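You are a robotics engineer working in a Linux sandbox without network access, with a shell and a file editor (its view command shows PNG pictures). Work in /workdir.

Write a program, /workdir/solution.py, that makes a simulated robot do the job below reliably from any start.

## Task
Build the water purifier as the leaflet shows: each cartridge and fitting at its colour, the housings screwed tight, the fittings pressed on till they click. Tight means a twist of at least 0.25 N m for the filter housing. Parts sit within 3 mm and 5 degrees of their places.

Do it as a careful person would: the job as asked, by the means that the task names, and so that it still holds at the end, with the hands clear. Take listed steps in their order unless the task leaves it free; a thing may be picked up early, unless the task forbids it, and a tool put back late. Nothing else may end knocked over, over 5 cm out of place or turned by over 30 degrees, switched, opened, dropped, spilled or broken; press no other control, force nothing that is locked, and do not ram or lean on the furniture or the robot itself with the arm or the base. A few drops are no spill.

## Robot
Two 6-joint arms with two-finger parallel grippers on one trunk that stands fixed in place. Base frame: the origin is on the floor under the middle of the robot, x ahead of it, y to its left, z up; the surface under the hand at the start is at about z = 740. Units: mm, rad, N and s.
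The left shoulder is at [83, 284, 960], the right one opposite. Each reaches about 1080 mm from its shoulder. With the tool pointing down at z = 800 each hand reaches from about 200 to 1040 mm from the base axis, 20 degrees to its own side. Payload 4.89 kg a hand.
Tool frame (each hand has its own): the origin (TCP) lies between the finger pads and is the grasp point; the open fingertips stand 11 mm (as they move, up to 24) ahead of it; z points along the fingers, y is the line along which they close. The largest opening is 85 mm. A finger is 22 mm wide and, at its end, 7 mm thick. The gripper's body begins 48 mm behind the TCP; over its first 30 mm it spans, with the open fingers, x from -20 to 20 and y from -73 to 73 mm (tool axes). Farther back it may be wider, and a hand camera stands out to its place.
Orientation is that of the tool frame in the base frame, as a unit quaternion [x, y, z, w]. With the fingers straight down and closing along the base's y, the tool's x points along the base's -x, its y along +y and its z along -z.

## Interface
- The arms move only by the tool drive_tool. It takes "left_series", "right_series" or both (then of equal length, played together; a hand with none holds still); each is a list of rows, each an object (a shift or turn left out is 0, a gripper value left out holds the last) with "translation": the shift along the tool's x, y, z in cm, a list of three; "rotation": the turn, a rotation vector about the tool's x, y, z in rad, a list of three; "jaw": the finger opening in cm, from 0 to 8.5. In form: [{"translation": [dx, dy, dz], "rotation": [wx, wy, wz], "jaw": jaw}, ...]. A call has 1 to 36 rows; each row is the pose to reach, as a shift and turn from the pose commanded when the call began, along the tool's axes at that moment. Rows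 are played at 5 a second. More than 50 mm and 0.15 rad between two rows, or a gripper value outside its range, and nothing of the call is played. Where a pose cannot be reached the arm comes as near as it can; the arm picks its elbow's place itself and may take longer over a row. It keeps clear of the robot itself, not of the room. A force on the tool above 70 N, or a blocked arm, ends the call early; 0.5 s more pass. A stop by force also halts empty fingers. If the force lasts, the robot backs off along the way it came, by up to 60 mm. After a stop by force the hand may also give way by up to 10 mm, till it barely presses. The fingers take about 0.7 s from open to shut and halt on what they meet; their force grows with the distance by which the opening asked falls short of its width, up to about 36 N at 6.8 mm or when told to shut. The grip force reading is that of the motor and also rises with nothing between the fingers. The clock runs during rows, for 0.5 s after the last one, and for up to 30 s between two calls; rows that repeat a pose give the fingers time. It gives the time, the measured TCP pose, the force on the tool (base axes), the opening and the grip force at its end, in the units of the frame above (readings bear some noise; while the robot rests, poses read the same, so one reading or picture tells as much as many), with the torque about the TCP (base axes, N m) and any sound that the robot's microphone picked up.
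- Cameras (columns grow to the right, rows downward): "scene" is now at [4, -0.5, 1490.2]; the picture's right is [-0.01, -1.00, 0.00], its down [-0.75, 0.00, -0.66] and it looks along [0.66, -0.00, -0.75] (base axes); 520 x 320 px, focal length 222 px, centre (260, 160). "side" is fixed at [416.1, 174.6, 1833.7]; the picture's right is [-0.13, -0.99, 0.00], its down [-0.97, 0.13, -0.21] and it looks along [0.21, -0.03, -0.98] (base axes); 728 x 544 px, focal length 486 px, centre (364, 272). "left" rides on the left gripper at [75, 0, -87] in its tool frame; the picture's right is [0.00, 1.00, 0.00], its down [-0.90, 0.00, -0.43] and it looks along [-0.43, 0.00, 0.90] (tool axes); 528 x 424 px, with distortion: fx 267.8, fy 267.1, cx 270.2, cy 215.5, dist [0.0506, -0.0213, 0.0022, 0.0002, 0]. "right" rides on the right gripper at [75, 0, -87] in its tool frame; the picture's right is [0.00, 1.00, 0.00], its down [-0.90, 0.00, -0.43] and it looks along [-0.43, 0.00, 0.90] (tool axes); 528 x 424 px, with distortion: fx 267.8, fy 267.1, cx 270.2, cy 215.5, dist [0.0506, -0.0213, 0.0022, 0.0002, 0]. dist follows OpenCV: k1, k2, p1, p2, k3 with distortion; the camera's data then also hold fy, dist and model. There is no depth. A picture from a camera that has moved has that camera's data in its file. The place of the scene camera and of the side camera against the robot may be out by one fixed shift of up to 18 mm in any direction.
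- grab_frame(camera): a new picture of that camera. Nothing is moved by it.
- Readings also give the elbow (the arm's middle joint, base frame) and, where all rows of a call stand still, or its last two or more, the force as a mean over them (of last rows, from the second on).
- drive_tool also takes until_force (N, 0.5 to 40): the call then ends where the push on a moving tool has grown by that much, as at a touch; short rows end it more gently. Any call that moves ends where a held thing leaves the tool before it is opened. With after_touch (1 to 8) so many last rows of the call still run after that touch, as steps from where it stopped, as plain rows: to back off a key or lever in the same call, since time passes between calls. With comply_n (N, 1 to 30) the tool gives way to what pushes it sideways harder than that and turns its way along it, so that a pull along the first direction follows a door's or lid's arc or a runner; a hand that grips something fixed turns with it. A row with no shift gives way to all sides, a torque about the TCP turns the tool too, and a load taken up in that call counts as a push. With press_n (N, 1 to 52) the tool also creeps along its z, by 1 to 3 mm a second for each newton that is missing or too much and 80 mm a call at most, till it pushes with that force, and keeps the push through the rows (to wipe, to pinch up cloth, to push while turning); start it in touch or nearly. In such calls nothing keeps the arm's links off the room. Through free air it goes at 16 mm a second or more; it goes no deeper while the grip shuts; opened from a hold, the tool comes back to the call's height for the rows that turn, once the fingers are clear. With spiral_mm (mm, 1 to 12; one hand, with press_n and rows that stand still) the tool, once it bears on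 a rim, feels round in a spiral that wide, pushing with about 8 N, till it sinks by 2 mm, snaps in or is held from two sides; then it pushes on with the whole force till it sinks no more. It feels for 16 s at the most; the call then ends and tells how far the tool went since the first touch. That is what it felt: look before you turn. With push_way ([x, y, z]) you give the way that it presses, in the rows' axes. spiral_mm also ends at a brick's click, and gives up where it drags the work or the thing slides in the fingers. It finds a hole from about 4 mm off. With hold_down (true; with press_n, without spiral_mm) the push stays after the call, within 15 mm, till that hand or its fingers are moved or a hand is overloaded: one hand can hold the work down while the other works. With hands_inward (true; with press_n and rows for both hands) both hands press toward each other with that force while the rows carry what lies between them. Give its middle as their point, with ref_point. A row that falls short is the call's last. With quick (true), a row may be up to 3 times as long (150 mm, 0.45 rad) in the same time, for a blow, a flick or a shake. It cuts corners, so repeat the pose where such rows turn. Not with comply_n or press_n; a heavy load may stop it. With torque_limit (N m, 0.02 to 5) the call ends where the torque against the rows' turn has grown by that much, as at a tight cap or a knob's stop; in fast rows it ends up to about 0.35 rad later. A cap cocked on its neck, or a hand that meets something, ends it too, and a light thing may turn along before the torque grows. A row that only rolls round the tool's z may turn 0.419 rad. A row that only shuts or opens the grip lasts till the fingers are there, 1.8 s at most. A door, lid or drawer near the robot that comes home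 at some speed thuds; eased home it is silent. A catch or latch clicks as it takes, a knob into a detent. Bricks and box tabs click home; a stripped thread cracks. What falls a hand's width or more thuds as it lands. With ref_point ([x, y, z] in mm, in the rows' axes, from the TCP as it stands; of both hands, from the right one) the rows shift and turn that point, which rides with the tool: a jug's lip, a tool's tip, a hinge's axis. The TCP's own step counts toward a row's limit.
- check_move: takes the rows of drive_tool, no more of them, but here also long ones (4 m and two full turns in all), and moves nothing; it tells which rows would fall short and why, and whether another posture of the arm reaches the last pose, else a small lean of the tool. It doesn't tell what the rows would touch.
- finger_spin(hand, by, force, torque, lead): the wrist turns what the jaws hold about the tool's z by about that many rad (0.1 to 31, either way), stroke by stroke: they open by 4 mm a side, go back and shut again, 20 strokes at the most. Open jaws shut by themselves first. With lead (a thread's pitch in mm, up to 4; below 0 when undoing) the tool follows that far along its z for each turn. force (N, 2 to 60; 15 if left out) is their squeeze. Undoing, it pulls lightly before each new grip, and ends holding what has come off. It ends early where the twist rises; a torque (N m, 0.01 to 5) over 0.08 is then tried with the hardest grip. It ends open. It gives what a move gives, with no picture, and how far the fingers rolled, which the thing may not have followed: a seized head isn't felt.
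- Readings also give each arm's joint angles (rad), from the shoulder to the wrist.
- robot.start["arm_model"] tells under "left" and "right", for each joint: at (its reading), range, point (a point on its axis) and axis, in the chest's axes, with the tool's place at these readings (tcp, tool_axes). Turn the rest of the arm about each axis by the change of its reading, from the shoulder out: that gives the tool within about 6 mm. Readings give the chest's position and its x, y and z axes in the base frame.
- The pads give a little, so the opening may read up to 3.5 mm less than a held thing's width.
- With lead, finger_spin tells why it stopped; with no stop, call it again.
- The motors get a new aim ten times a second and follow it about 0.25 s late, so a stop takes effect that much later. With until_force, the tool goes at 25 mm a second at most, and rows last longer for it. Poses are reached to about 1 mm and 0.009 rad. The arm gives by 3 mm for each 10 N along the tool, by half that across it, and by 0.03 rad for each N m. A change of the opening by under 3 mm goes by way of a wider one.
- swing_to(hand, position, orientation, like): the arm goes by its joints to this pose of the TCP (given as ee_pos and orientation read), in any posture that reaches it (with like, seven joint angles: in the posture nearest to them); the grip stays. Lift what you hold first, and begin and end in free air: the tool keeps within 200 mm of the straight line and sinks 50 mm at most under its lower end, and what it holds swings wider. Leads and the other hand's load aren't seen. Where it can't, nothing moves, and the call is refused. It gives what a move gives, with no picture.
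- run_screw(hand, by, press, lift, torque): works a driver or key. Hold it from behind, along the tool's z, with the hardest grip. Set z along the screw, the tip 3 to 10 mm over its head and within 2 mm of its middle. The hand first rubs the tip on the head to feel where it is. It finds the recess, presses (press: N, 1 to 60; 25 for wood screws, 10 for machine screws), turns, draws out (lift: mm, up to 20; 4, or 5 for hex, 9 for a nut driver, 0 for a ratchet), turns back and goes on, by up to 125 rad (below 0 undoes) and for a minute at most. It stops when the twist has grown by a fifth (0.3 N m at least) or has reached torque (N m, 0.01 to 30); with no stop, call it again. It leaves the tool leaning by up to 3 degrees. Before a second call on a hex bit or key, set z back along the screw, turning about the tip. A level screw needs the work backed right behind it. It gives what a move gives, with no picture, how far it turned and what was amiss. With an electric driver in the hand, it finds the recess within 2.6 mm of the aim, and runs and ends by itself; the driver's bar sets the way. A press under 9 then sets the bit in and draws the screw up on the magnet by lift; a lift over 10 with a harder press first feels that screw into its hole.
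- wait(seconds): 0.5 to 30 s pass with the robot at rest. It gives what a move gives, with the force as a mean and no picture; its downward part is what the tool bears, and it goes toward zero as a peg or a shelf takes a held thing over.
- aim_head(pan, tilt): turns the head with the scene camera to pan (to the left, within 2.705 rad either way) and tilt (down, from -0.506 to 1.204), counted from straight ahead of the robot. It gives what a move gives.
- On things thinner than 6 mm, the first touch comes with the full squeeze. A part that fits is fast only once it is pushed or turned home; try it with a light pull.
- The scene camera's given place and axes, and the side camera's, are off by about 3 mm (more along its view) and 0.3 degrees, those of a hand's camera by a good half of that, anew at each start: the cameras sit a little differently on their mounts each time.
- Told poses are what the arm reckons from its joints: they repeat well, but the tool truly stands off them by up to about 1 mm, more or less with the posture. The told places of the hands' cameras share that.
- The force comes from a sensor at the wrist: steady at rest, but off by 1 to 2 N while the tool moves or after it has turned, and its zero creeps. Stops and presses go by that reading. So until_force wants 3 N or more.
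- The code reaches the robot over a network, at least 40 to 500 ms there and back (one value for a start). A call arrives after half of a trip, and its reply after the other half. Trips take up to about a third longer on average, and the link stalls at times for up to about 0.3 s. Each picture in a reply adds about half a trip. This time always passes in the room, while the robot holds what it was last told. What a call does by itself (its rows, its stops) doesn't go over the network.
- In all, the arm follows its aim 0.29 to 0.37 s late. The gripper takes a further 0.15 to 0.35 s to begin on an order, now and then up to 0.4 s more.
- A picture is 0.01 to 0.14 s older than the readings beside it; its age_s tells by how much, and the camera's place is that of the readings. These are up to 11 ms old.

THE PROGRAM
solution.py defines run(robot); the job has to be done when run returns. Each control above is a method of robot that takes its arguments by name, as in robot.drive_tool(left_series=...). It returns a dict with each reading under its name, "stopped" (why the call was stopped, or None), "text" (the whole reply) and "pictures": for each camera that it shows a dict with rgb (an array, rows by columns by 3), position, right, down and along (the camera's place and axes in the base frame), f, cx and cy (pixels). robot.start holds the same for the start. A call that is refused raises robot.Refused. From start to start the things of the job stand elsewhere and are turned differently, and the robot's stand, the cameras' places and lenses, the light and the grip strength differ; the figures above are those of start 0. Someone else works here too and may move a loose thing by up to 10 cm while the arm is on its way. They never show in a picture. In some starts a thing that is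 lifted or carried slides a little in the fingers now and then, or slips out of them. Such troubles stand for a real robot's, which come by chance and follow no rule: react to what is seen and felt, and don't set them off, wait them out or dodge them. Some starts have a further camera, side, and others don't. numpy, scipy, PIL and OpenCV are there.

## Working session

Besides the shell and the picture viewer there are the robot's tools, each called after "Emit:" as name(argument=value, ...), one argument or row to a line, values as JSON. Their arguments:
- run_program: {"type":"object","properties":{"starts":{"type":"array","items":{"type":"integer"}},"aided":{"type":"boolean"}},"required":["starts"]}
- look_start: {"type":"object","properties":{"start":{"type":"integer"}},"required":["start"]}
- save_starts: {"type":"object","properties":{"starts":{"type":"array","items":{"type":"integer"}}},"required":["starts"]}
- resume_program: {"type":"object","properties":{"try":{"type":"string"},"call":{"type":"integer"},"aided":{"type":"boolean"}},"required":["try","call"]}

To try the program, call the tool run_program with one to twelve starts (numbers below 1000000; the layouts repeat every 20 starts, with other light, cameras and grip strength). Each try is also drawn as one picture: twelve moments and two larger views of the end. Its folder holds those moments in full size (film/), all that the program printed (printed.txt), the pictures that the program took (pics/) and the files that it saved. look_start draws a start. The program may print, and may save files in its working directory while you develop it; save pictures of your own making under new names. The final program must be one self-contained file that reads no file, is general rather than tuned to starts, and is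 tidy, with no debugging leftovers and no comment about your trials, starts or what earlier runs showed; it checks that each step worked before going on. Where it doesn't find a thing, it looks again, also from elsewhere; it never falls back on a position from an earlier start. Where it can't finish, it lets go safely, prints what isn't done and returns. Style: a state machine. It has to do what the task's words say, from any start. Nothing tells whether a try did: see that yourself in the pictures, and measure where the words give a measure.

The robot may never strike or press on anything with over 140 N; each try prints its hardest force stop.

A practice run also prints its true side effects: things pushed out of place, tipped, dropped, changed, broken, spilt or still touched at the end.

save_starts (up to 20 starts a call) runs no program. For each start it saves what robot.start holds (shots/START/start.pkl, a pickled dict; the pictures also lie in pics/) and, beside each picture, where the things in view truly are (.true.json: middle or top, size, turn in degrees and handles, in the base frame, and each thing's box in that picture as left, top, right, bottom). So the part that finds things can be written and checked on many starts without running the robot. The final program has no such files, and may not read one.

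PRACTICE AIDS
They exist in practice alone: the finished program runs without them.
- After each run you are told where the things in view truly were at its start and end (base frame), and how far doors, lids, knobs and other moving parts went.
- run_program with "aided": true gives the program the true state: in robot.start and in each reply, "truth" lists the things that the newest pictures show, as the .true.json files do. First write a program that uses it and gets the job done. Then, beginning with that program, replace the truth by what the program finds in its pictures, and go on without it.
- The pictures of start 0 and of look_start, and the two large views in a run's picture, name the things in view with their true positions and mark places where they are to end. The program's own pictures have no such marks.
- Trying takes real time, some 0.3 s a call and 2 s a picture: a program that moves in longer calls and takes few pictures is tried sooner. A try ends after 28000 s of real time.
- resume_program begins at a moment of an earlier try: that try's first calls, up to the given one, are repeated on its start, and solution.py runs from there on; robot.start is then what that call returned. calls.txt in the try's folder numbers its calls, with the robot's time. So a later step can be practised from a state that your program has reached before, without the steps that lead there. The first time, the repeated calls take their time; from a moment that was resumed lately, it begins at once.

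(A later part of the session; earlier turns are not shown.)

```bash
cd /workdir && cat src/70_job.py; cat dev/harness.py
```

```text
# ------------------------------------------------------------------ the job

SURVEY_LEVEL = 1100.0
STATIONS = (((450, 380), (720, -160)), ((740, 380), (450, -150)), ((720, 140), (450, -450)), ((450, 110), (740, -450)))
THREAD_RISE, THREAD_LEAD = 8.3, 2.9
EASY_TURN = 17.4
TIGHT_TWIST = 0.35
TRIES = 16


@dataclass(eq=False)
class Step:
    """A sort of part, its place in the base's frame, and how far it slides down over or into what bears it.
    It notes the thing that sits there, how far that was turned, and whether it has clicked or is tight."""
    kind: Kind
    place: np.ndarray
    entry: float
    thing: Thing = None
    turned: float = 0.0
    fast: bool = False
    done: bool = False

    @property
    def hover(self):
        return self.entry + 12

    @property
    def seat(self):
        """Where the part is to sit now: a housing rides on its thread till it is screwed down."""
        rise = max(0.0, THREAD_RISE - THREAD_LEAD * self.turned / (2 * np.pi))
        return shift(self.place + rise * (self.kind is HOUSING) * Z)


def leaflet_steps():
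    steps = [Step(RING, np.array([x, BOSS_Y, DECK]), 14) for x in BOSS_X]
    steps += [Step(kind, np.array([x, BOSS_Y, BOSS_TOP]), 15) for kind, x in zip(CARTRIDGES, BOSS_X)]
    steps += [Step(BUNG, np.array([x, BOSS_Y, BOSS_TOP + 80]), 10) for x in BOSS_X]
    steps += [Step(HOUSING, np.array([x, BOSS_Y, DECK + 3]), 101) for x in BOSS_X]
    pegs = dict(zip(FITTINGS, PEG_X))
    return steps + [Step(kind, np.array([pegs[kind], PEG_Y, DECK]), 14) for kind in (KNOB, GAUGE, SPOUT, ELBOW)]


State = enum.Enum("State", "SURVEY CHOOSE FIND AIM GRASP CARRY ALIGN SET_DOWN INSERT PRESS VERIFY "
                           "REGRIP SCREW TIGHTEN INSPECT RECOVER FINISH")


class Job:
    """The state machine.  Each state is the method of its name and gives the next state."""

    def __init__(self, robot):
        self.robot = robot
        self.hands = [Hand(robot, name) for name in HOMES]
        self.scene = Scene()
        self.planner = Planner(self.scene, self.hands)
        self.steps = leaflet_steps()
        self.hand = self.hands[0]
        self.plan = self.held = self.goal = self.origin = self.overview = None
        self.tries = 0

    def run(self):
        state = State.SURVEY
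        while state:
            try:
                state = getattr(self, state.name.lower())()
            except (Trouble, self.robot.Refused) as trouble:
                print(f"{state.name.lower()}: {trouble}")
                state = None if state is State.FINISH else State.RECOVER

    # ---- means

    @property
    def step(self):
        return next((step for step in self.steps if not step.done), None)

    @property
    def seat(self):
        return self.scene.base.pose @ self.step.seat

    @property
    def target(self):
        """The tool's pose with the held part at its goal."""
        return (self.scene.base.pose @ self.goal if self.plan.mounts else self.plan.goal) @ inverse(self.held)

    def stacked(self, step, kind):
        """The step of the given kind that has its place over or under that of this step."""
        return min((other for other in self.steps if other.kind is kind),
                   key=lambda other: abs(other.place[0] - step.place[0]))

    def out_of_tries(self):
        self.tries += 1
        return self.tries > TRIES

    def holding(self):
        return self.held is not None and abs(self.hand.opening - self.plan.hold.width) < 5

    def check_hold(self):
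        if not self.holding():
            raise Trouble(f"the {self.plan.thing.kind.name} has slipped")

    def go(self, goal):
        balls, load = hand_balls(self.hand.opening), None
        if self.held is not None:
            load = self.plan.thing
            balls = np.vstack([balls, np.insert(apply(self.held, load.kind.body.points[::3]), 3, 0, axis=1)])
        corners = self.planner.route(self.hand, goal, balls, load)
        if corners is None:
            raise Trouble("no clear way")
        self.hand.travel(corners)

    def work_with(self, chosen):
        """Parks every hand but the chosen one."""
        for self.hand in sorted(self.hands, key=lambda hand: hand is not self.hand):
            if self.hand is not chosen and not self.hand.parked:
                self.go(self.hand.home)
        self.hand = chosen or self.hand

    def look(self):
        if self.held is not None:
            self.plan.thing.pose = self.hand.tool @ self.held
        return self.hand.look()

    def look_down_on(self, point):
        """Views of a place on the table from two sides."""
        if self.held is None:
            self.work_with(min(self.hands, key=lambda hand: np.linalg.norm(hand.arm.root - point) + 150 * hand.parked))
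        views = []
        for offset in ((10, 70), (-70, -70)):
            x, y = np.clip(point[:2] + offset, (380, -800), (1000, 380))
            self.go(self.hand.arm.within_reach(placed(FINGERS_DOWN, (x, y, 1020))))
            views.append(self.look())
        return views

    def check_base(self, views):
        """Measures the base, and looks for it where it has been moved; tells whether it was at its place."""
        if self.scene.confirm_base(views):
            return True
        if not self.scene.seek_base(self.look_down_on(self.scene.base.middle)):
            raise Trouble("the base is not in sight")
        return False

    def tour(self, offset):
        """Views of the whole table, by hand."""
        views = {hand: [] for hand in self.hands}
        for places in STATIONS:
            travel_together(self.hands, [placed(FINGERS_DOWN, (*place, SURVEY_LEVEL) + offset) for place in places])
            for hand in self.hands:
                views[hand].append(hand.look())
        return views

    def lower(self, past=5.0):
        """Lowers the part till it bears, at most so far past its goal, and feels for the way in where it stops short."""
        hand, target = self.hand, self.target
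        touched = hand.feel(shift(0, 0, self.shortfall()) @ target, shift(0, 0, -past) @ target, 6)
        guided = self.holding() and (self.plan.mounts or self.plan.thing.kind is SPOUT)
        if guided and touched and self.shortfall() > 3.5 and not hand.heard_click():
            hand.spiral()

    def shortfall(self):
        return self.hand.tool[2, 3] - self.target[2, 3]

    def let_go(self):
        """Opens the fingers and draws them back from the part."""
        self.plan.thing.pose, self.held = self.hand.tool @ self.held, None
        self.hand.grip(max(self.plan.hold.opening, self.hand.opening + 8))
        self.hand.travel([self.plan.hold.backed(self.hand.tool)], step=15)

    def adopt(self, thing):
        """Notes that the thing sits at the seat of the open step, and gives the state that follows."""
        step = self.step
        step.thing, thing.mounted, step.done = thing, True, step.fast or step.kind is not HOUSING
        if step.kind in CARTRIDGES:
            self.stacked(step, BUNG).place[:2] = (inverse(self.scene.base.pose) @ thing.pose)[:2, 3]
        if not step.done:
            return State.REGRIP
        print(f"done: {step.kind.name}")
        self.plan, self.tries = None, 0
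        self.planner.shunned.clear()
        return State.INSPECT if self.step and self.step.kind is HOUSING else State.CHOOSE

    # ---- states

    def survey(self):
        """Looks over the table, finds the large things, trues the cameras on the base and finds the parts."""
        if self.out_of_tries():
            return State.FINISH
        by_hand = self.tour((self.tries - 1) % 4 * np.array([-25.0, -30, 15]))
        views, scene = sum(by_hand.values(), []), self.scene
        for hand, own in by_hand.items():
            hand.white = table_white(own, scene.level)
            for view in own:
                view.balance(hand.white)
        if not scene.furnish(Search(views, *WORK_AREA, 5)):
            return State.SURVEY
        for hand, own in by_hand.items():
            hand.mount = calibrate(own, scene.base.pose)[0]
        scene.confirm_base(views)
        scene.stock(views)
        self.tries = 0
        return State.CHOOSE

    def choose(self):
        """Plans the next move for the leaflet's first open step."""
        if not self.step or self.out_of_tries():
            return State.FINISH
        if self.step.thing:
            return State.REGRIP
        things = self.scene.loose(self.step.kind)
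        for thing in things:
            if (self.step.fast or thing.kind not in FITTINGS) and sits_at(thing.pose, self.seat):
                return self.adopt(thing)
        self.plan = self.planner.mounting(things, self.seat, self.step.hover) if things else None
        return State.AIM if self.plan else State.FIND

    def find(self):
        """Looks for a part where it was last, then round there, then over the whole table."""
        if self.plan:
            thing = self.plan.thing
            views = self.look_down_on(thing.middle)
            self.scene.confirm_base(views)
            if self.scene.confirm(thing, views):
                return State.CHOOSE
            self.scene.things.remove(thing)
            self.plan = None
            if self.scene.seek(thing.kind, views, thing.middle, 220):
                return State.CHOOSE
        self.work_with(None)
        self.scene.stock(sum(self.tour(self.tries % 4 * np.array([-25.0, -30, 15])).values(), []))
        return State.CHOOSE

    def aim(self):
        """Looks at the part from above and from just before it."""
        plan, thing = self.plan, self.plan.thing
        self.work_with(plan.hand)
        planned = thing.pose
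        self.hand.grip(plan.hold.opening)
        self.go(self.planner.viewpoint(plan))
        views = [self.look()]
        self.scene.review(views[0], thing)
        if not self.scene.confirm(thing, views):
            return State.FIND
        if apart(thing.pose, planned) > 8:
            return State.CHOOSE
        self.go(plan.hold.backed(plan.grasp))
        return State.GRASP if self.scene.confirm(thing, views + [self.look()]) else State.FIND

    def grasp(self):
        """Takes the part and lifts it."""
        plan, hand, grasp = self.plan, self.hand, self.plan.grasp
        if hand.feel(plan.hold.backed(grasp), grasp, 6) and apart(hand.tool, grasp) > 2.5:
            raise Trouble("the fingers met something")
        hand.grip(0)
        self.held, self.origin = inverse(plan.hold.pose), plan.thing.pose
        self.goal = inverse(self.scene.base.pose) @ plan.goal
        if not self.holding():
            self.let_go()
            raise Trouble(f"the fingers did not get the {plan.thing.kind.name}")
        if plan.mounts and sits_at(self.origin, self.seat):
            return State.INSERT
        hand.travel([shift(0, 0, LIFT) @ hand.tool], step=12)
        return State.CARRY

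    def carry(self):
        """Brings the part over its goal, higher than all that is mounted, and checks the base."""
        top = max(thing.top for thing in self.scene.built)
        rise = max(top - self.seat[2, 3], self.step.hover) + 20 if self.plan.mounts else 50
        self.go(self.hand.arm.within_reach(shift(0, 0, rise) @ self.target))
        self.overview = self.look()
        return State.ALIGN if not self.plan.mounts or self.check_base([self.overview]) else State.RECOVER

    def align(self):
        """Hovers close over the goal; measures the base and how the part sits in the fingers."""
        thing = self.plan.thing
        self.go(shift(0, 0, self.step.hover if self.plan.mounts else 25) @ self.target)
        view = self.look()
        if self.plan.mounts:
            self.check_hold()
            self.scene.confirm_base([view])
        x, y, z = view.tool[:3, :3].T
        views = [self.overview.taken_from(view.tool), view]
        pose, quality = refit(thing.kind.body, thing.pose, views, freedom([x]), freedom([x, z], [y]))
        if quality > PRESENT:
            self.held = inverse(view.tool) @ pose
        return State.INSERT if self.plan.mounts else State.SET_DOWN

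    def set_down(self):
        """Leaves the part at a spot from which it is taken anew."""
        self.lower()
        self.let_go()
        return State.CHOOSE

    def insert(self):
        """Lowers the part onto its seat.  A housing is let go just over its thread, to centre itself on it."""
        kind = self.step.kind
        self.lower(-3 if kind is HOUSING else 5)
        self.check_hold()
        if kind in FITTINGS:
            return State.PRESS
        if self.shortfall() > 5:
            raise Trouble(f"the {kind.name} did not go home")
        self.let_go()
        return State.VERIFY

    def press(self):
        """Presses a fitting till it clicks; where no click is heard, a light pull tells whether it is fast."""
        hand = self.hand
        if not hand.heard_click() and self.shortfall() < 8:
            hand.feel(hand.tool, shift(0, 0, -self.shortfall() - 9) @ hand.tool, 14)
        if not hand.heard_click() and not hand.feel(hand.tool, shift(0, 0, 8) @ hand.tool, 4):
            raise Trouble(f"the {self.step.kind.name} did not click")
        self.step.fast = True
        self.let_go()
        return State.VERIFY

    def verify(self):
        """Looks whether the part that was let go sits at its seat."""
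        thing, view = self.plan.thing, self.look()
        self.scene.confirm_base([view])
        return self.adopt(thing) if self.scene.confirm_seat(thing, self.seat, [view]) or self.step.fast else State.FIND

    def regrip(self):
        """Puts the fingers round the housing on its thread, of the hand that can turn it best."""
        self.plan = self.planner.screwing(self.step.thing, self.seat)
        if not self.plan:
            raise Trouble("no hand can turn the housing")
        hand, hold = self.plan.hand, self.plan.hold
        self.goal = inverse(self.scene.base.pose) @ self.plan.goal
        self.work_with(hand)
        hand.grip(hold.opening)
        self.go(hand.arm.within_reach(hold.backed(self.plan.goal @ hold.pose)))
        if not self.check_base([self.look()]):
            return State.CHOOSE
        grasp = self.scene.base.pose @ self.goal @ hold.pose
        if hand.feel(hold.backed(grasp, 0.7), grasp, 6):
            raise Trouble("the fingers met something")
        return State.SCREW

    def screw(self):
        """Turns the housing by one stroke of the wrist, slowly near the end of the thread."""
        hand, step, hold = self.hand, self.step, self.plan.hold
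        low, high = self.planner.spin(hand, hand.tool, hold, step.thing)
        hand.twist(hand.roll - high)
        hand.grip(0)
        resisted = False
        while hand.roll > low + 0.1 and not resisted:
            before, easy = hand.roll, EASY_TURN - step.turned
            angle, speed = (easy, FAST_ROLL) if easy > 0.5 else (0.8, 0.08)
            resisted = hand.twist(min(angle, before - low), speed, THREAD_LEAD, torque_limit=0.3)
            step.turned += before - hand.roll
        hand.grip(hold.opening)
        if resisted:
            return State.TIGHTEN
        if step.turned > 2 * EASY_TURN:
            step.turned = 0.0
            raise Trouble("the housing does not draw tight")
        return State.SCREW

    def tighten(self):
        """Turns the housing on by small steps, and measures the twist that it bears against that of open fingers."""
        hand, hold = self.hand, self.plan.hold
        hand.twist(min(0, hand.roll - self.planner.spin(hand, hand.tool, hold, self.step.thing)[0] - 0.3))
        hand.grip(0)
        slack = hand.torque
        for _ in range(10):
            hand.twist(0.025)
            if hand.torque - slack > TIGHT_TWIST + 0.15:
                break
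        borne = hand.torque
        hand.grip(hold.opening)
        if borne - hand.torque < TIGHT_TWIST:
            return State.FINISH if self.out_of_tries() else State.SCREW
        self.step.fast = True
        hand.travel([hold.backed(hand.tool)], step=15)
        return State.VERIFY

    def inspect(self):
        """Before a housing covers them, checks that the cartridges and the bungs still sit."""
        views = self.look_down_on(self.scene.base.middle)
        if not self.check_base(views):
            return State.FINISH if self.out_of_tries() else State.INSPECT
        for step in self.steps:
            bare = step.thing and step.kind in (BUNG, *CARTRIDGES) and not self.stacked(step, HOUSING).thing
            if bare and not self.scene.confirm_seat(step.thing, self.scene.base.pose @ step.seat, views):
                print(f"a {step.kind.name} has left its seat")
                self.scene.things.remove(step.thing)
                step.thing, step.done = None, False
        return State.CHOOSE

    def recover(self):
        """Backs off after a trouble.  A part that is still held is tried again, or else put back."""
        hand, plan = self.hand, self.plan
        if self.out_of_tries():
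            return State.FINISH
        if self.held is not None and hand.opening > 3:
            if apart(hand.tool, self.target) < self.step.hover:
                hand.feel(hand.tool, shift(0, 0, self.step.hover - self.shortfall()) @ hand.tool, 15)
            if self.tries % 3 == 0 or not self.holding():
                self.planner.shunned.append(self.target)
                self.plan = replace(plan, goal=self.origin, mounts=False)
            return State.CARRY
        if self.held is not None:
            plan.thing.pose, self.held = self.scene.settled(plan.thing.kind, hand.tool @ self.held), None
        elif plan:
            self.planner.shunned.append(plan.grasp)
            hand.grip(plan.hold.opening)
        if plan and apart(hand.tool, plan.grasp) < plan.hold.back:
            hand.travel([plan.hold.backed(hand.tool)], step=10)
        return State.CHOOSE if self.step.thing else State.FIND

    def finish(self):
        """Tells what is not done, sets down what is still held, and takes the hands away."""
        for step in self.steps:
            if not step.done:
                print(f"not done: {step.kind.name}")
        if self.held is not None:
            self.plan = replace(self.plan, goal=self.origin, mounts=False)
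            self.go(shift(0, 0, 25) @ self.target)
            self.set_down()
        self.work_with(None)


def run(robot):
    Job(robot).run()


# ================= development harness =================
import pickle, time, os, traceback
np.set_printoptions(precision=1, suppress=True, linewidth=200)
_log = open('log.txt', 'w', buffering=1)
_print = print
def log(*a): _log.write(' '.join(map(str, a)) + '\n')
def print(*a):
    log('PRINT', *a)
KINDS = {k.name: k for k in [TABLE, BASE, LEAFLET, TRAY, *KIT]}
def tilt_of(P): return np.degrees(np.arccos(np.clip(P[2, 2], -1, 1)))
def snapshot(j):
    th = j.scene.things
    return dict(table=j.scene.table, things=[(t.kind.name, t.pose.copy(), t.mounted) for t in th], steps=[(s.place.copy(), th.index(s.thing) if s.thing in th else None, s.turned, s.fast, s.done) for s in j.steps], hand=j.hand.name,
                cams={h.name: (h.mount, h.white) for h in j.hands}, held=j.held, tools={h.name: (h.tool, h.opening) for h in j.hands},
                target=th.index(j.plan.thing) if j.plan and j.plan.thing in th else None, state=getattr(j, '_state', None))
class Rec:
    def __init__(s, robot):
        s.r = robot; s.start = dict(robot.start); s.Refused = robot.Refused; s.n = 0; s.job = None; s.known = []; s.truth = []; s.t = 0
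        s.f = open('rec.pkl', 'wb')
    def __getattr__(s, name):
        def call(**k):
            o = getattr(s.r, name)(**k); s.n += 1; j = s.job; s.t = o.get('t', s.t)
            s.truth = o.get('truth') or []
            rec = dict(n=s.n, name=name, args=k, reply={a: b for a, b in o.items() if a != 'pictures'})
            if name == 'grab_frame':
                rec['snap'] = snapshot(j); p = dict(o['pictures'][k['camera']]); p['png'] = cv2.imencode('.png', p.pop('rgb'))[1]; rec['picture'] = p; log(f'  {s.n} pic {k["camera"]}')
            else:
                h = j.hand.name; opts = {a: b for a, b in k.items() if 'series' not in a and a != 'push_way'}
                rows = k.get(h + '_series') or []
                heard = [l for l in o['text'].split('\n') if not l.startswith(('left', 'right', 'chest', 'head pan', 't:', 'stopped in'))]
                if h + '_ee_pos' in o:
                    log(f"  {s.n} t{s.t:.0f} {h[0]} {name if name != 'drive_tool' else len(rows)}{' jaw%.0f' % (rows[-1]['jaw'] * 10) if rows and 'jaw' in rows[-1] else ''} {opts or ''} p{np.array(o[h+'_ee_pos'])} r{o[h+'_joint angles'][6]:.2f} F{np.array(o[h+'_ft_force'])} Tz{o[h+'_wrist_torque'][2]} w{o[h+'_width']} g{o[h+'_finger_force']:.0f}",
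                        ('STOP ' + o['stopped'].split('): ')[-1].replace('the force on the tool changed by as much as was asked', 'touch').replace('; the commanded pose is now the measured one', '').replace('it sank and bears again, or is held from two sides', 'sank')[:120]) if o['stopped'] else '', '|'.join(heard).replace(' tool went since the first touch', '')[:200])
            pickle.dump(rec, s.f); s.f.flush()
            return o
        return call
    def true(s, thing):
        c = [t for t in s.truth if t['name'].endswith(thing.kind.name)]
        if not c: return ''
        t = min(c, key=lambda t: np.linalg.norm(t['centre'] - thing.middle))
        return f"ERR{thing.middle - t['centre']} tilt {tilt_of(thing.pose):.0f}/{t['tilt']}" + (f" yaw {np.degrees(heading(thing.pose[:, 0])):.1f}/{t['yaw']}" if thing.kind.keyed or thing.kind is BASE else '')
_fit = fit
def fit(body, pose, views, ways, *a, **k):
    P, q = _fit(body, pose, views, ways, *a, **k)
    if not any(f.name in ('readings', 'furniture') for f in traceback.extract_stack(limit=5)):
        nm = [n for n, kd in KINDS.items() if kd.body is body]
        rev = any(f.name == 'review' for f in traceback.extract_stack(limit=5))
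        if not rev or q < 0.4:
            log(f"      {'review' if rev else 'fit'} {nm[0] if nm else '?'} v{len(views)} w{len(ways)} d{apply(P, body.middle) - apply(pose, body.middle)} r{np.degrees(rotvec_of(P @ inverse(pose)))} q{q:.2f}")
    return P, q
def run(robot):
    R = Rec(robot)
    if RESUME:
        sn = pickle.load(open(RESUME, 'rb')); R.start.setdefault('arm_model', sn['arm_model']); R.n = sn['n']
        if 'left_ee_pos' not in R.start: R.start.update(robot.wait(seconds=0.5)); R.n += 1
    j = R.job = Job(R); t0 = time.time()
    def wrap_state(name):
        f = getattr(j, name)
        def g():
            p0 = j.plan; j._state = name; c0 = time.process_time()
            if name == 'choose':
                pickle.dump({**snapshot(j), 'n': R.n, 'arm_model': R.start['arm_model']}, open(f'snap{R.n}.pkl', 'wb'))
            log(f"{name.upper()} [{j.step.kind.name if j.step else '-'}] call {R.n}")
            try: out = f()
            except (Trouble, robot.Refused): raise
            except Exception: log(traceback.format_exc()); raise
            p = j.plan
            if name == 'survey':
                for t in j.scene.things: log('    ', t.kind.name, t.middle, R.true(t))
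                for h in j.hands: log('    mount', h.mount[:3, 3] - CAMERA_MOUNT[:3, 3], np.degrees(rotvec_of(inverse(CAMERA_MOUNT) @ h.mount)) * 10)
            elif name == 'choose' and out is State.AIM:
                log(f"    plan {p.hand.name} {p.thing.kind.name} at {p.thing.middle} cost {p.cost:.1f} w{p.hold.width} lean {180 - tilt_of(p.grasp):.0f}/{180 - tilt_of(p.goal @ p.hold.pose):.0f} {'mount' if p.mounts else 'DETOUR'} {p.goal[:3, 3]} cpu {time.process_time() - c0:.1f}")
            elif (p := p or p0) and R.truth:
                if j.held is not None: p.thing.pose = j.hand.tool @ j.held
                log('    =>', R.true(p.thing), '| base', R.true(j.scene.base) if name in ('carry', 'align', 'verify', 'screw') else '')
            return out
        setattr(j, name, g)
    for st in State: wrap_state(st.name.lower())
    if RESUME:
        j.scene.table = sn['table']; j.scene.things = [Thing(KINDS[n], p, m) for n, p, m in sn['things']]
        for s, (pl, i, tu, fa, s.done) in zip(j.steps, sn['steps']): s.place, s.thing, s.turned, s.fast = pl, (None if i is None else j.scene.things[i]), tu, fa
        for h in j.hands: h.mount, h.white = sn['cams'][h.name]
        j.hand = [h for h in j.hands if h.name == sn['hand']][0]
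        j.survey = lambda: State.CHOOSE
    if ONLY:
        sv = j.survey
        def survey():
            out = sv()
            if out is State.CHOOSE:
                for i, s in enumerate(j.steps):
                    if i not in ONLY and not s.done:
                        s.turned, s.fast, s.done = 19, True, True; s.thing = Thing(s.kind, j.scene.base.pose @ s.seat, True)
                        if i < min(ONLY) or s.kind is HOUSING and 12 <= max(ONLY) and min(ONLY) >= 9: j.scene.things.append(s.thing)
            return out
        j.survey = survey; j.inspect = lambda: State.CHOOSE
    experiment(j, R) if 'experiment' in globals() else j.run()
    log(f'END t={R.t} real={time.time() - t0:.0f} left={[s.kind.name for s in j.steps if not s.done]}')
    _print(f'END t={R.t} left={[s.kind.name for s in j.steps if not s.done]}')
```

```bash
cd /workdir && cat dev/ed.py dev/p1.py dev/plans.sh dev/brief.sh dev/truth.py dev/lib.py dev/t6.py dev/pic.py; ls runs; python dev/truth.py | head -60
```

```text
def sub(f,a,b,c=1):
    import glob
    f=glob.glob(f'/workdir/src/{f}*.py')[0] if '/' not in f else f
    s=open(f).read(); assert a in s,(f,a); open(f,'w').write(s.replace(a,b,c))
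from lib import *
KINDS={k.name:k for k in [TABLE,BASE,LEAFLET,TRAY,*KIT]}
class FakeRobot:
    class Refused(Exception): pass
    def __init__(s,st): s.start=pickle.load(open(f'/workdir/shots/{st%20}/start.pkl','rb'))
def settool(h,T):
    h.reply=dict(h.reply); h.reply[h.name+'_ee_pos']=T[:3,3]; h.reply[h.name+'_orientation']=Rotation.from_matrix(T[:3,:3]).as_quat()
def mk(s):
    j=Job(FakeRobot(s)); L=pickle.load(open(f'/workdir/dev/scene{s}.pkl','rb')); j.scene.table=L[0][1]; j.scene.things=[Thing(KINDS[n],p) for n,p in L[1:]]
    for h in j.hands: settool(h,h.home)
    return j
lean=lambda T:np.degrees(np.arccos(np.clip(-T[2,2],-1,1)))
def one(s):
    j=mk(s); o=[]; t0=time.time(); n=0
    while j.steps and n<30:
        n+=1; t1=time.time()
        p=j.planner.mounting(j.scene.loose(j.step.kind),j.seat,j.step.hover)
        nm=j.step.kind.name.split()[-1][:2]
        if p is None: o.append(nm+' FAIL'); j.steps.pop(0); continue
        a,b=lean(p.grasp),lean(p.goal@p.hold.pose)
        o.append(f"{p.thing.kind.name.split()[-1][:2]}{p.hand.name[0].upper()}{p.cost:.0f}"+(f"({a:.0f},{b:.0f})" if a+b>1 else '')+('' if p.mounts else f'>{p.goal[:2,3].round()}')+(f'[{time.time()-t1:.0f}s]' if time.time()-t1>2 else ''))
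        p.thing.pose=p.goal
        for h in j.hands: settool(h,p.hold.backed(p.goal@p.hold.pose) if h is p.hand else h.home)
        if p.mounts:
            p.thing.mounted=True; j.steps.pop(0)
            if p.thing.kind is HOUSING:
                p.thing.pose=p.goal@shift(0,0,-8.3); lo,hi=j.planner.spin(p.hand,p.thing.pose@p.hold.pose,p.hold,p.thing)
                if hi-lo<5.7: o.append(f'spin{hi-lo:.1f}')
    print(s,f'{time.time()-t0:.0f}s',' '.join(o),flush=True)
if __name__=='__main__':
    print({k.name:len(holds_of(k)) for k in KIT})
    from multiprocessing import Pool
    cv2.setNumThreads(1)
    Pool(2).map(one,[int(a) for a in sys.argv[1:]] or range(21,41),1)
#!/bin/bash
for r in "$@"; do echo "=== $r"; grep -E "PRINT|plan |Traceback|Error|^END|^FIND|thud|crack|left the tool" /workdir/runs/$r/log.txt | grep -v "PRINT done\|PRINT not done" | sed 's/^ *plan //; s/  */ /g' | cut -c1-170 | uniq; done
#!/bin/bash
# brief log: plans, troubles, inserts
for r in "$@"; do echo "=== $r"; awk '/^[A-Z_]+ \[/{st=$1} /PRINT|plan |Traceback|Error|^END|^FIND|^RECOVER|thud|crack/{print; next} (st=="INSERT"||st=="PRESS"||st=="SET_DOWN")&&/until_force|press_n/{print; next} (st=="ALIGN"||st=="VERIFY")&&/=>/{print st,$0}' /workdir/runs/$r/log.txt | sed 's/STOP row [0-9]* ([a-z]* hand): the force on the tool changed by as much as was asked; the commanded[ a-z]*  */TOUCH /; s/| base ERR/|/; s/tilt 0\/0 //g' | cut -c1-200; done
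import json,glob,pickle
def things(s):
    out=[]
    for f in glob.glob(f'/workdir/shots/{s}/pics/*.true.json'):
        for t in json.load(open(f))['things']:
            if not any(o['name']==t['name'] and o['centre']==t['centre'] for o in out): out.append(t)
    return sorted(out,key=lambda t:t['name'])
if __name__=='__main__':
  for s in range(20):
    d=pickle.load(open(f'/workdir/shots/{s}/start.pkl','rb'))
    print('==',s,list(d['pictures']),d['left_ee_pos'],d['right_ee_pos'],d['chest position'],d['head pan, tilt'])
    print('; '.join(f"{t['name'].split()[0][:4]}{t['name'].split()[1][:4]} {[int(x) for x in t['centre']]} {int(t['yaw'])}"+(f" T{t['tilt']}" if t['tilt'] else '') for t in things(s)))
import glob,pickle,sys,os,time
_src=''.join(open(f).read() for f in sorted(glob.glob('/workdir/src/[0-9]*.py')))
open('/tmp/_sol.py','w').write(_src)
exec(compile(_src,'/tmp/_sol.py','exec'))
np.set_printoptions(precision=2,suppress=True,linewidth=170)
def toolpose(l,h):
    T=np.eye(4); T[:3,:3]=Rotation.from_quat(l[h+'_orientation']).as_matrix(); T[:3,3]=l[h+'_ee_pos']; return T
def loadv(f,h,mount=CAMERA_MOUNT,white=None):
    p=pickle.load(open(f,'rb')); T=toolpose(p['last'],h)
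    if white is None: white=np.array([104,108,104.]) if h=='left' else np.array([116,118,116.])
    v=View(p,T,p['last'][h+'_width'],mount); v.balance(white); return v
def show(v,items=(),box=None,size=None,zoom=3,mask=False,label=None):
    """items: (body,pose)"""
    im=np.clip(v.rgb[:,:,::-1]*135,0,255).astype(np.uint8)
    if mask: im[v.free==0,2]=140
    if box is None and items and size:
        uv=np.vstack([v.project(apply(p,b.points)) for b,p in items]); c=(uv.min(0)+uv.max(0))/2; s=(uv.max(0)-uv.min(0)).max()/2*1.15+6
        box=(c[0]-s,c[1]-s,c[0]+s,c[1]+s)
    if box is None: box=(0,0,im.shape[1],im.shape[0])
    if size: zoom=size/(box[2]-box[0])
    W,H=(size,size) if size else (int((box[2]-box[0])*zoom),int((box[3]-box[1])*zoom))
    M=np.array([[-zoom,0,box[2]*zoom],[0,-zoom,box[3]*zoom]],float)
    im=cv2.warpAffine(im,M,(W,H),flags=cv2.INTER_CUBIC)
    for b,p in items:
        rows=b.edges(apply(inverse(p),v.eye))
        for u in v.project(apply(p,rows[:,:3])):
            q=np.clip(M@[*u,1],-5000,5000); cv2.circle(im,(int(q[0]*8),int(q[1]*8)),8,(0,255,255),-1,cv2.LINE_AA,3)
    if label: cv2.putText(im,label,(3,14),0,.5,(255,0,255),1,cv2.LINE_AA)
    return im
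def sheet(ims,cols,f='/workdir/pics/a.png'):
    ims=list(ims); ims+=[ims[0]*0]*(-len(ims)%cols)
    cv2.imwrite(f,np.vstack([np.hstack(ims[i:i+cols]) for i in range(0,len(ims),cols)]))
from data import *
LO,HI=(280,-800),(1150,800)
def survey(s,verbose=True):
    vs=views(s,True); t0=time.time(); sc=Scene(); T=truth_all(s); o=[]
    S=Search(vs,(250,-900),(1150,900),5); sc.table=sc.furniture(TABLE,S); o.append(f"table {sc.table[:2,3].round()} {np.degrees(heading(sc.table[:,0])):.1f}")
    for kind in (BASE,LEAFLET,TRAY,TRAY):
        sc.things.append(Thing(kind,sc.furniture(kind,S))); S.leave_out(sc.things[-1])
    o.append(f"leaf {sc.things[1].pose[:2,3].round()}")
    S=Search(vs,LO,HI,3,sc.things[:2])
    for kind,n in KIT.items():
        for k in range(n):
            rep=[]; t=sc.discover(kind,S,rep)
            nm=kind.name.split()[-1 if 'cart' not in kind.name else 0][:4]
            if t is None: o.append(f'{nm} MISS {[round(r[1],2) for r in rep[:1]]}'); continue
            tt=min([x for x in T if x['name']==kind.name],key=lambda x:np.linalg.norm(x['centre']-t.middle),default=None)
            tilt=np.degrees(np.arccos(np.clip(t.pose[2,2],-1,1)))
            alt=[r[0] for r in rep if abs(r[2][2,2]-t.pose[2,2])>.1 or abs(r[2][2,3]-t.pose[2,3])>5]
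            e=np.linalg.norm(tt['centre']-t.middle) if tt else 0
            bad=tt and (e>5 or abs(tilt-tt['tilt'])>15 or kind is ELBOW and abs(wrap(heading(t.pose[:,0])-deg(tt['yaw'])))>.15)
            o.append(f"{nm[:2]} {rep[0][1]*100:.0f}"+(f"/{(rep[0][0]-alt[0])*100:.0f}" if alt else '')+(f' BAD e{e:.0f} t{tilt:.0f}' if bad else '')+(f" {apply(inverse(min(sc.all(TRAY),key=lambda r:r.pose[1,3]).pose),t.pose[:3,3])[:2].round()} {np.degrees(heading(t.pose[:,0])):.0f} t{tilt:.0f}" if kind is SPOUT else ''))
    if verbose: print(s,f'{time.time()-t0:.0f}s',' '.join(o),flush=True)
    return sc,vs
def one(s):
    sc,vs=survey(s); pickle.dump([("table",sc.table)]+[(t.kind.name,t.pose) for t in sc.things],open(f'/workdir/dev/scene{s}.pkl','wb'))
if __name__=='__main__':
    from multiprocessing import Pool
    cv2.setNumThreads(1)
    Pool(2).map(one,[int(a) for a in sys.argv[1:]] or range(21,41),1)
import sys; sys.path.insert(0,'/workdir/dev')
from rec import *
from lib import *
KINDS = {k.name: k for k in [TABLE, BASE, LEAFLET, TRAY, *KIT]}
_cache={}
def at(run,n):
    """view, scene, snapshot, truth at picture call n"""
    if run not in _cache: _cache[run]=records(run)
    R=_cache[run]; i=[r['n'] for r in R].index(n); r=R[i]; h=r['args']['camera']; sn=r['snap']
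    p=dict(r['picture']); p['rgb']=cv2.imdecode(p['png'],1)
    v=View(p,*sn['tools'][h],sn['cams'][h][0])
    white=sn['cams'][h][1]
    if white is None: white=[q['snap']['cams'][h][1] for q in R if 'snap' in q and q['snap']['cams'][h][1] is not None][0]
    v.balance(white); v.hand=h
    S=Scene(); S.table=sn['table']; S.things=[Thing(KINDS[a],b.copy(),m) for a,b,m in sn['things']]
    T=[q['reply'].get('truth') for q in R[:i+1] if q['reply'].get('truth') and q['name']!='grab_frame']
    return v,S,sn,(T[-1] if T else None)
def pics(run):
    if run not in _cache: _cache[run]=records(run)
    return [(r['n'],r['snap']['state']) for r in _cache[run] if 'picture' in r]
if __name__=='__main__':
    ims=[]
    for n in map(int,sys.argv[2:]):
        v,S,sn,T=at(sys.argv[1],n); im=show(v,[],zoom=1.5,label=f"{n} {sn['state']}")
        for t in [S.base]+([S.things[sn['target']]] if sn['target'] is not None else []):
            m=match_edges(v,t.kind.body,t.pose,3,S.besides(t))
            for u,w in zip(v.project(apply(t.pose,m.points)),m.weights):
                cv2.circle(im,(int((528-u[0])*12),int((424-u[1])*12)),10,(0,255,0) if w>.5 else (0,0,255),-1,cv2.LINE_AA,3)
        ims.append(im)
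    sheet(ims,2)
002_start0
003_start0
004_start0
005_start0
006_start0
007_start0
008_start21
008_start22
008_start23
008_start24
008_start25
008_start26
008_start27
008_start28
008_start29
008_start30
009_start31
009_start32
009_start33
009_start34
009_start35
009_start36
009_start37
009_start38
009_start39
009_start40
010_start40
011_start0
011_start21
011_start22
011_start25
012_start25
013_start25
014_start0
014_start21
014_start23
014_start25
015_start22
015_start26
015_start27
015_start34
== 0 ['scene', 'right', 'left', 'side'] [658.8, 385.4, 991.1] [529.5, -183.8, 1060.4] [-0.2, -0.1, 959.6] [-0.005, 0.852]
carbcart [702, -194, 789] -66; filthous [746, 429, 801] 162; filthous [894, 392, 797] -177; filthous [763, 315, 801] 135; inleelbo [568, -206, 760] -131; membcart [810, -284, 789] 77; presgaug [940, -232, 754] 48; puribase [670, 44, 768] -96; sealring [583, 430, 754] -90; sealring [583, 340, 754] -90; sealring [583, 250, 754] -90; sedicart [678, -341, 789] -142; tapknob [552, -56, 753] 41; topbung [492, 265, 750] -3; topbung [528, 37, 750] -106; topbung [821, 55, 750] 159
== 1 ['scene', 'right', 'left', 'side'] [658.5, 436.7, 1019.6] [616.9, -129.2, 1043.1] [-0.2, 0.0, 960.1] [0.08, 0.857]
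carbcart [692, -182, 789] 29; filthous [867, 474, 797] -161; filthous [696, 393, 801] 38; filthous [752, 287, 801] 33; inleelbo [470, -258, 756] 154; membcart [766, -262, 789] -56; presgaug [590, -227, 758] -118; puribase [633, 41, 768] -100; sealring [533, 430, 754] -90; sealring [533, 340, 754] -90; sealring [533, 250, 754] -90; sedicart [708, -460, 785] 165; tapknob [487, -53, 753] -145 T180; topbung [737, 211, 754] 31; topbung [483, 154, 750] -90; topbung [632, 569, 750] 48
== 2 ['scene', 'right', 'left', 'side'] [533.5, 170.8, 1061.9] [506.5, -240.1, 1091.7] [-0.0, 0.0, 960.0] [-0.122, 0.792]
carbcart [766, -372, 789] -164; filthous [775, 312, 797] 27; filthous [809, 151, 801] 15; filthous [795, 41, 801] -53; inleelbo [645, -421, 760] 149; membcart [1008, -433, 785] 122; presgaug [582, -136, 754] -59; puribase [763, -160, 768] -90; sealring [633, 230, 754] -90; sealring [633, 140, 754] -90; sealring [633, 50, 754] -90; sedicart [818, -533, 789] 89; tapknob [562, -360, 753] 51; topbung [587, 316, 750] 65; topbung [899, -22, 750] 171; topbung [666, -217, 750] 124
== 3 ['scene', 'right', 'left', 'side'] [570.2, 352.0, 1020.5] [533.2, -173.0, 1087.2] [0.0, -0.0, 959.9] [-0.044, 0.834]
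carbcart [786, -349, 789] -127; filthous [794, 300, 801] 40; filthous [670, 147, 801] 115; filthous [785, 84, 801] -22; inleelbo [531, -453, 760] 48; membcart [755, -487, 789] 32; presgaug [606, -21, 754] -179; puribase [738, -106, 768] -87; sealring [586, 277, 754] -89; sealring [588, 187, 754] -89; sealring [589, 97, 754] -89; sedicart [909, -483, 785] 38; tapknob [594, -209, 753] 86; topbung [486, 57, 750] -30; topbung [676, 303, 754] -167; topbung [511, 229, 750] 27
== 4 ['scene', 'right', 'left', 'side'] [526.4, 527.6, 1055.5] [468.9, 67.8, 1058.3] [-0.0, 0.2, 960.1] [0.037, 0.908]
carbcart [561, -139, 789] -56; filthous [754, 405, 797] -177; filthous [530, 387, 801] -10; filthous [524, 297, 801] -163; inleelbo [401, -267, 760] 108; membcart [795, -264, 785] -42; presgaug [396, -453, 754] -55; puribase [540, 65, 768] -20; sealring [433, 430, 754] -90; sealring [433, 340, 754] -90; sealring [433, 250, 754] -90; sedicart [535, -327, 789] -115; tapknob [363, 126, 753] 8; topbung [347, 178, 750] -44; topbung [524, 522, 750] 155; topbung [560, 462, 754] 141
== 5 ['scene', 'right', 'left', 'side'] [626.3, 422.0, 1069.1] [555.5, -216.0, 1043.0] [0.0, 0.0, 960.0] [-0.073, 0.918]
carbcart [568, -231, 789] -108; filthous [791, 371, 797] -148; filthous [662, 318, 801] 144; filthous [659, 193, 801] -34; inleelbo [677, -211, 760] 47; membcart [644, -277, 789] 51; presgaug [759, -413, 755] -85 T65; puribase [566, -45, 768] 0; sealring [483, 380, 754] -90; sealring [483, 290, 754] -90; sealring [483, 200, 754] -90; sedicart [536, -408, 789] -101; tapknob [421, -328, 757] -57; topbung [401, 239, 750] -29; topbung [398, 313, 750] -145; topbung [569, 88, 750] 107
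== 6 ['scene', 'right', 'left', 'side'] [575.8, 237.7, 1089.2] [679.4, -222.1, 1012.8] [-0.0, 0.0, 960.1] [-0.281, 0.728]
carbcart [807, -328, 789] -170; filthous [745, 377, 797] -148; filthous [749, 166, 801] 128; filthous [1019, 173, 797] -95; inleelbo [683, -611, 756] 155; membcart [926, -399, 785] 31; presgaug [562, -493, 754] 41; puribase [716, -128, 768] -2; sealring [618, 253, 754] -92; sealring [614, 163, 754] -92; sealring [610, 73, 754] -92; sedicart [772, -644, 785] -120; tapknob [548, -437, 753] 30; topbung [670, 186, 754] 174; topbung [822, 96, 754] 105; topbung [736, 289, 754] 174
== 7 ['scene', 'right', 'left', 'side'] [654.6, 322.6, 1016.5] [629.8, -313.3, 1082.4] [0.1, -0.1, 960.2] [-0.091, 0.86]
carbcart [677, -368, 789] 92; filthous [664, 230, 801] 88; filthous [855, 138, 797] -33; filthous [675, 86, 801] -176; inleelbo [529, -583, 756] -137; membcart [709, -439, 789] -65; presgaug [435, -433, 758] -114; puribase [588, -110, 768] 116; sealring [483, 280, 754] -90; sealring [483, 190, 754] -90; sealring [483, 100, 754] -90; sedicart [650, -465, 789] -178; tapknob [672, -606, 753] -101; topbung [506, 375, 750] 60; topbung [398, 188, 752] -86 T90; topbung [548, 65, 754] 38
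== 8 ['scene', 'right', 'left', 'side'] [625.0, 203.8, 1063.9] [616.6, -245.7, 1034.7] [0.1, -0.1, 960.1] [-0.099, 0.817]
carbcart [755, -438, 789] 27; filthous [1005, 211, 797] 148; filthous [806, 183, 801] 85; filthous [774, 41, 801] -76; inleelbo [552, -246, 756] -55; membcart [984, -476, 785] 153; presgaug [776, -339, 758] -132; puribase [736, -176, 768] -17; sealring [633, 230, 754] -90; sealring [633, 140, 754] -90; sealring [633, 50, 754] -90; sedicart [902, -664, 785] 88; tapknob [696, -580, 757] -120; topbung [550, 73, 750] 130; topbung [641, 337, 750] -121; topbung [740, 326, 750] -133
== 9 ['scene', 'right', 'left', 'side'] [540.5, 433.0, 1007.4] [558.0, -57.6, 1029.7] [-0.1, 0.3, 960.1] [0.042, 0.829]
carbcart [760, -223, 789] 172; filthous [713, 378, 801] 144; filthous [720, 276, 801] 145; filthous [791, 178, 801] 28; inleelbo [587, -211, 760] -63; membcart [737, -383, 789] -4; presgaug [508, -395, 754] 104; puribase [629, -3, 768] 175; sealring [563, 357, 754] -87; sealring [568, 267, 754] -87; sealring [572, 177, 754] -87; sedicart [934, -499, 785] -89; tapknob [607, -110, 753] 91; topbung [866, 354, 750] -111; topbung [671, 519, 750] -107; topbung [674, 145, 754] 139
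== 10 ['scene', 'right', 'left', 'side'] [468.4, 308.5, 998.7] [543.7, -134.5, 1085.3] [-0.1, -0.0, 960.2] [-0.208, 0.852]
carbcart [818, -383, 785] -98; filthous [875, 251, 797] -113; filthous [746, 214, 801] -59; filthous [757, 94, 801] -74; inleelbo [450, -178, 756] -87; membcart [713, -531, 789] -62; presgaug [551, -603, 758] -137; puribase [632, -141, 768] -163; sealring [536, 223, 754] -89; sealring [537, 133, 754] -89; sealring [537, 43, 754] -89; sedicart [879, -577, 785] -34; tapknob [562, -293, 753] -145; topbung [691, 347, 750] -20; topbung [545, 335, 750] -131; topbung [459, 157, 750] -102
== 11 ['scene', 'right', 'left', 'side'] [548.6, 443.3, 1065.7] [615.2, -76.8, 998.7] [-0.1, -0.1, 959.9] [0.154, 0.908]
carbcart [665, -166, 789] 149; filthous [704, 446, 801] 174; filthous [589, 382, 801] -130; filthous [637, 265, 801] -144; inleelbo [548, -205, 760] 172; membcart [794, -220, 785] 69; presgaug [723, -144, 758] -94; puribase [599, 47, 768] 4; sealring [483, 430, 754] -90; sealring [483, 340, 754] -90; sealring [483, 250, 754] -90; sedicart [825, -359, 785] 89; tapknob [399, -181, 753] 62; topbung [767, 427, 750] 121; topbung [455, 514, 750] -6; topbung [640, 182, 750] 150
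== 12 ['scene', 'right', 'left', 'side'] [682.3, 357.2, 1019.8] [663.8, -175.3, 1006.0] [0.1, -0.1, 959.9] [-0.056, 0.777]
carbcart [778, -252, 789] 102; filthous [761, 341, 801] 43; filthous [703, 256, 801] 171; filthous [832, 183, 801] -72; inleelbo [733, -467, 760] -71; membcart [856, -340, 789] 123; presgaug [633, -231, 758] -170; puribase [793, -67, 768] -84; sealring [610, 329, 754] -85; sealring [617, 240, 754] -85; sealring [625, 151, 754] -85; sedicart [795, -456, 789] 123; tapknob [578, -122, 753] 23; topbung [630, 3, 750] 113; topbung [641, 52, 750] 108; topbung [830, 391, 754] -131
== 13 ['scene', 'right', 'left', 'side'] [649.7, 234.8, 1073.3] [605.1, -246.4, 1026.7] [0.1, -0.2, 960.0] [-0.208, 0.941]
carbcart [586, -314, 789] 162; filthous [577, 267, 801] -112; filthous [643, 116, 801] -169; filthous [554, 83, 801] 105; inleelbo [701, -397, 756] 88; membcart [588, -501, 789] -108; presgaug [493, -604, 754] -90; puribase [563, -173, 768] -175; sealring [416, 264, 754] -89; sealring [418, 174, 754] -89; sealring [420, 84, 754] -89; sedicart [577, -601, 785] 4; tapknob [366, -311, 757] 76; topbung [595, 392, 750] 166; topbung [665, 245, 754] 69; topbung [446, -44, 750] -20
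== 14 ['scene', 'right', 'left', 'side'] [502.9, 443.8, 990.0] [555.6, -72.6, 1064.9] [0.0, 0.1, 960.0] [0.105, 0.946]
carbcart [632, -261, 789] 39; filthous [585, 449, 801] 142; filthous [633, 340, 801] -90; filthous [633, 250, 801] -90; inleelbo [368, -231, 756] 171; membcart [597, -362, 789] -128; presgaug [413, -7, 754] 20; puribase [549, 45, 768] -96; sealring [433, 430, 754] -90; sealring [433, 340, 754] -90; sealring [433, 250, 754] -90; sedicart [769, -410, 785] 176; tapknob [399, -66, 753] 117; topbung [710, 364, 750] -92; topbung [348, 461, 752] -95 T90; topbung [364, 287, 751] -47 T9
== 15 ['scene', 'right', 'left', 'side'] [520.6, 210.1, 1002.8] [603.3, -235.0, 1049.6] [-0.0, -0.2, 959.9] [-0.023, 0.89]
carbcart [590, -283, 789] 129; filthous [553, 466, 797] 16; filthous [627, 235, 801] -91; filthous [595, 151, 801] 27; inleelbo [382, -159, 756] 35; membcart [656, -362, 789] 44; presgaug [419, -370, 758] -107; puribase [518, -65, 768] -94; sealring [429, 328, 754] -91; sealring [427, 238, 754] -91; sealring [426, 148, 754] -91; sedicart [782, -494, 785] -148; tapknob [514, -549, 753] -22; topbung [545, 275, 754] -127; topbung [673, 52, 750] 18; topbung [785, 195, 750] 124
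== 16 ['scene', 'right', 'left', 'side'] [604.5, 350.1, 1003.3] [543.8, -136.1, 1004.9] [0.1, 0.0, 960.2] [-0.012, 0.93]
carbcart [654, -205, 789] 178; filthous [642, 346, 801] 112; filthous [617, 263, 801] -93; filthous [557, 186, 801] 86; inleelbo [525, -394, 760] -2; membcart [654, -339, 789] -39; presgaug [442, -193, 758] -58; puribase [507, -11, 768] -17; sealring [423, 364, 754] -93; sealring [418, 275, 754] -93; sealring [412, 185, 754] -93; sedicart [620, -509, 785] 159; tapknob [580, -250, 757] 22; topbung [716, 303, 750] 42; topbung [472, 157, 754] -51; topbung [637, 497, 750] 95
== 17 ['scene', 'right', 'left', 'side'] [574.6, 151.3, 1082.0] [590.8, -321.7, 1091.3] [0.0, -0.0, 960.0] [-0.305, 0.916]
carbcart [647, -355, 789] 83; filthous [582, 179, 801] -127; filthous [711, 132, 801] -123; filthous [665, 39, 801] 45; inleelbo [476, -246, 756] -131; membcart [665, -455, 789] -176; presgaug [443, -456, 758] -52; puribase [637, -162, 768] -98; sealring [483, 230, 754] -90; sealring [483, 140, 754] -90; sealring [483, 50, 754] -90; sedicart [528, -568, 789] -42; tapknob [448, -152, 753] 61; topbung [580, 271, 754] -86; topbung [413, -47, 750] -180; topbung [467, -94, 750] -38
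== 18 ['scene', 'right', 'left', 'side'] [522.0, 389.6, 1066.8] [595.7, -196.2, 1042.4] [-0.0, -0.0, 959.9] [0.023, 0.864]
carbcart [733, -143, 785] 151; filthous [672, 505, 797] -59; filthous [857, 370, 797] -63; filthous [792, 272, 797] 100; inleelbo [672, -400, 760] 33; membcart [643, -269, 789] 138; presgaug [663, -449, 758] 173; puribase [592, 8, 768] 170; sealring [481, 374, 754] -90; sealring [482, 284, 754] -90; sealring [482, 194, 754] -90; sedicart [482, -289, 789] 82; tapknob [744, -403, 753] 24; topbung [599, 395, 754] -73; topbung [623, 161, 754] -154; topbung [397, 251, 752] -91 T90
== 19 ['scene', 'right', 'left', 'side'] [579.4, 255.4, 1051.1] [656.6, -361.4, 1095.5] [0.1, -0.0, 959.9] [-0.059, 0.784]
carbcart [845, -302, 789] -4; filthous [945, 283, 797] 58; filthous [749, 186, 801] -156; filthous [833, 150, 801] -90; inleelbo [720, -565, 756] 152; membcart [810, -363, 789] 93; presgaug [845, -446, 758] -22; puribase [837, -67, 768] -88; sealring [633, 330, 754] -90; sealring [633, 240, 754] -90; sealring [633, 150, 754] -90; sedicart [941, -536, 785] -120; tapknob [778, -582, 753] 166; topbung [585, 18, 750] -72; topbung [959, 201, 750] -9; topbung [617, -90, 750] -44
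```

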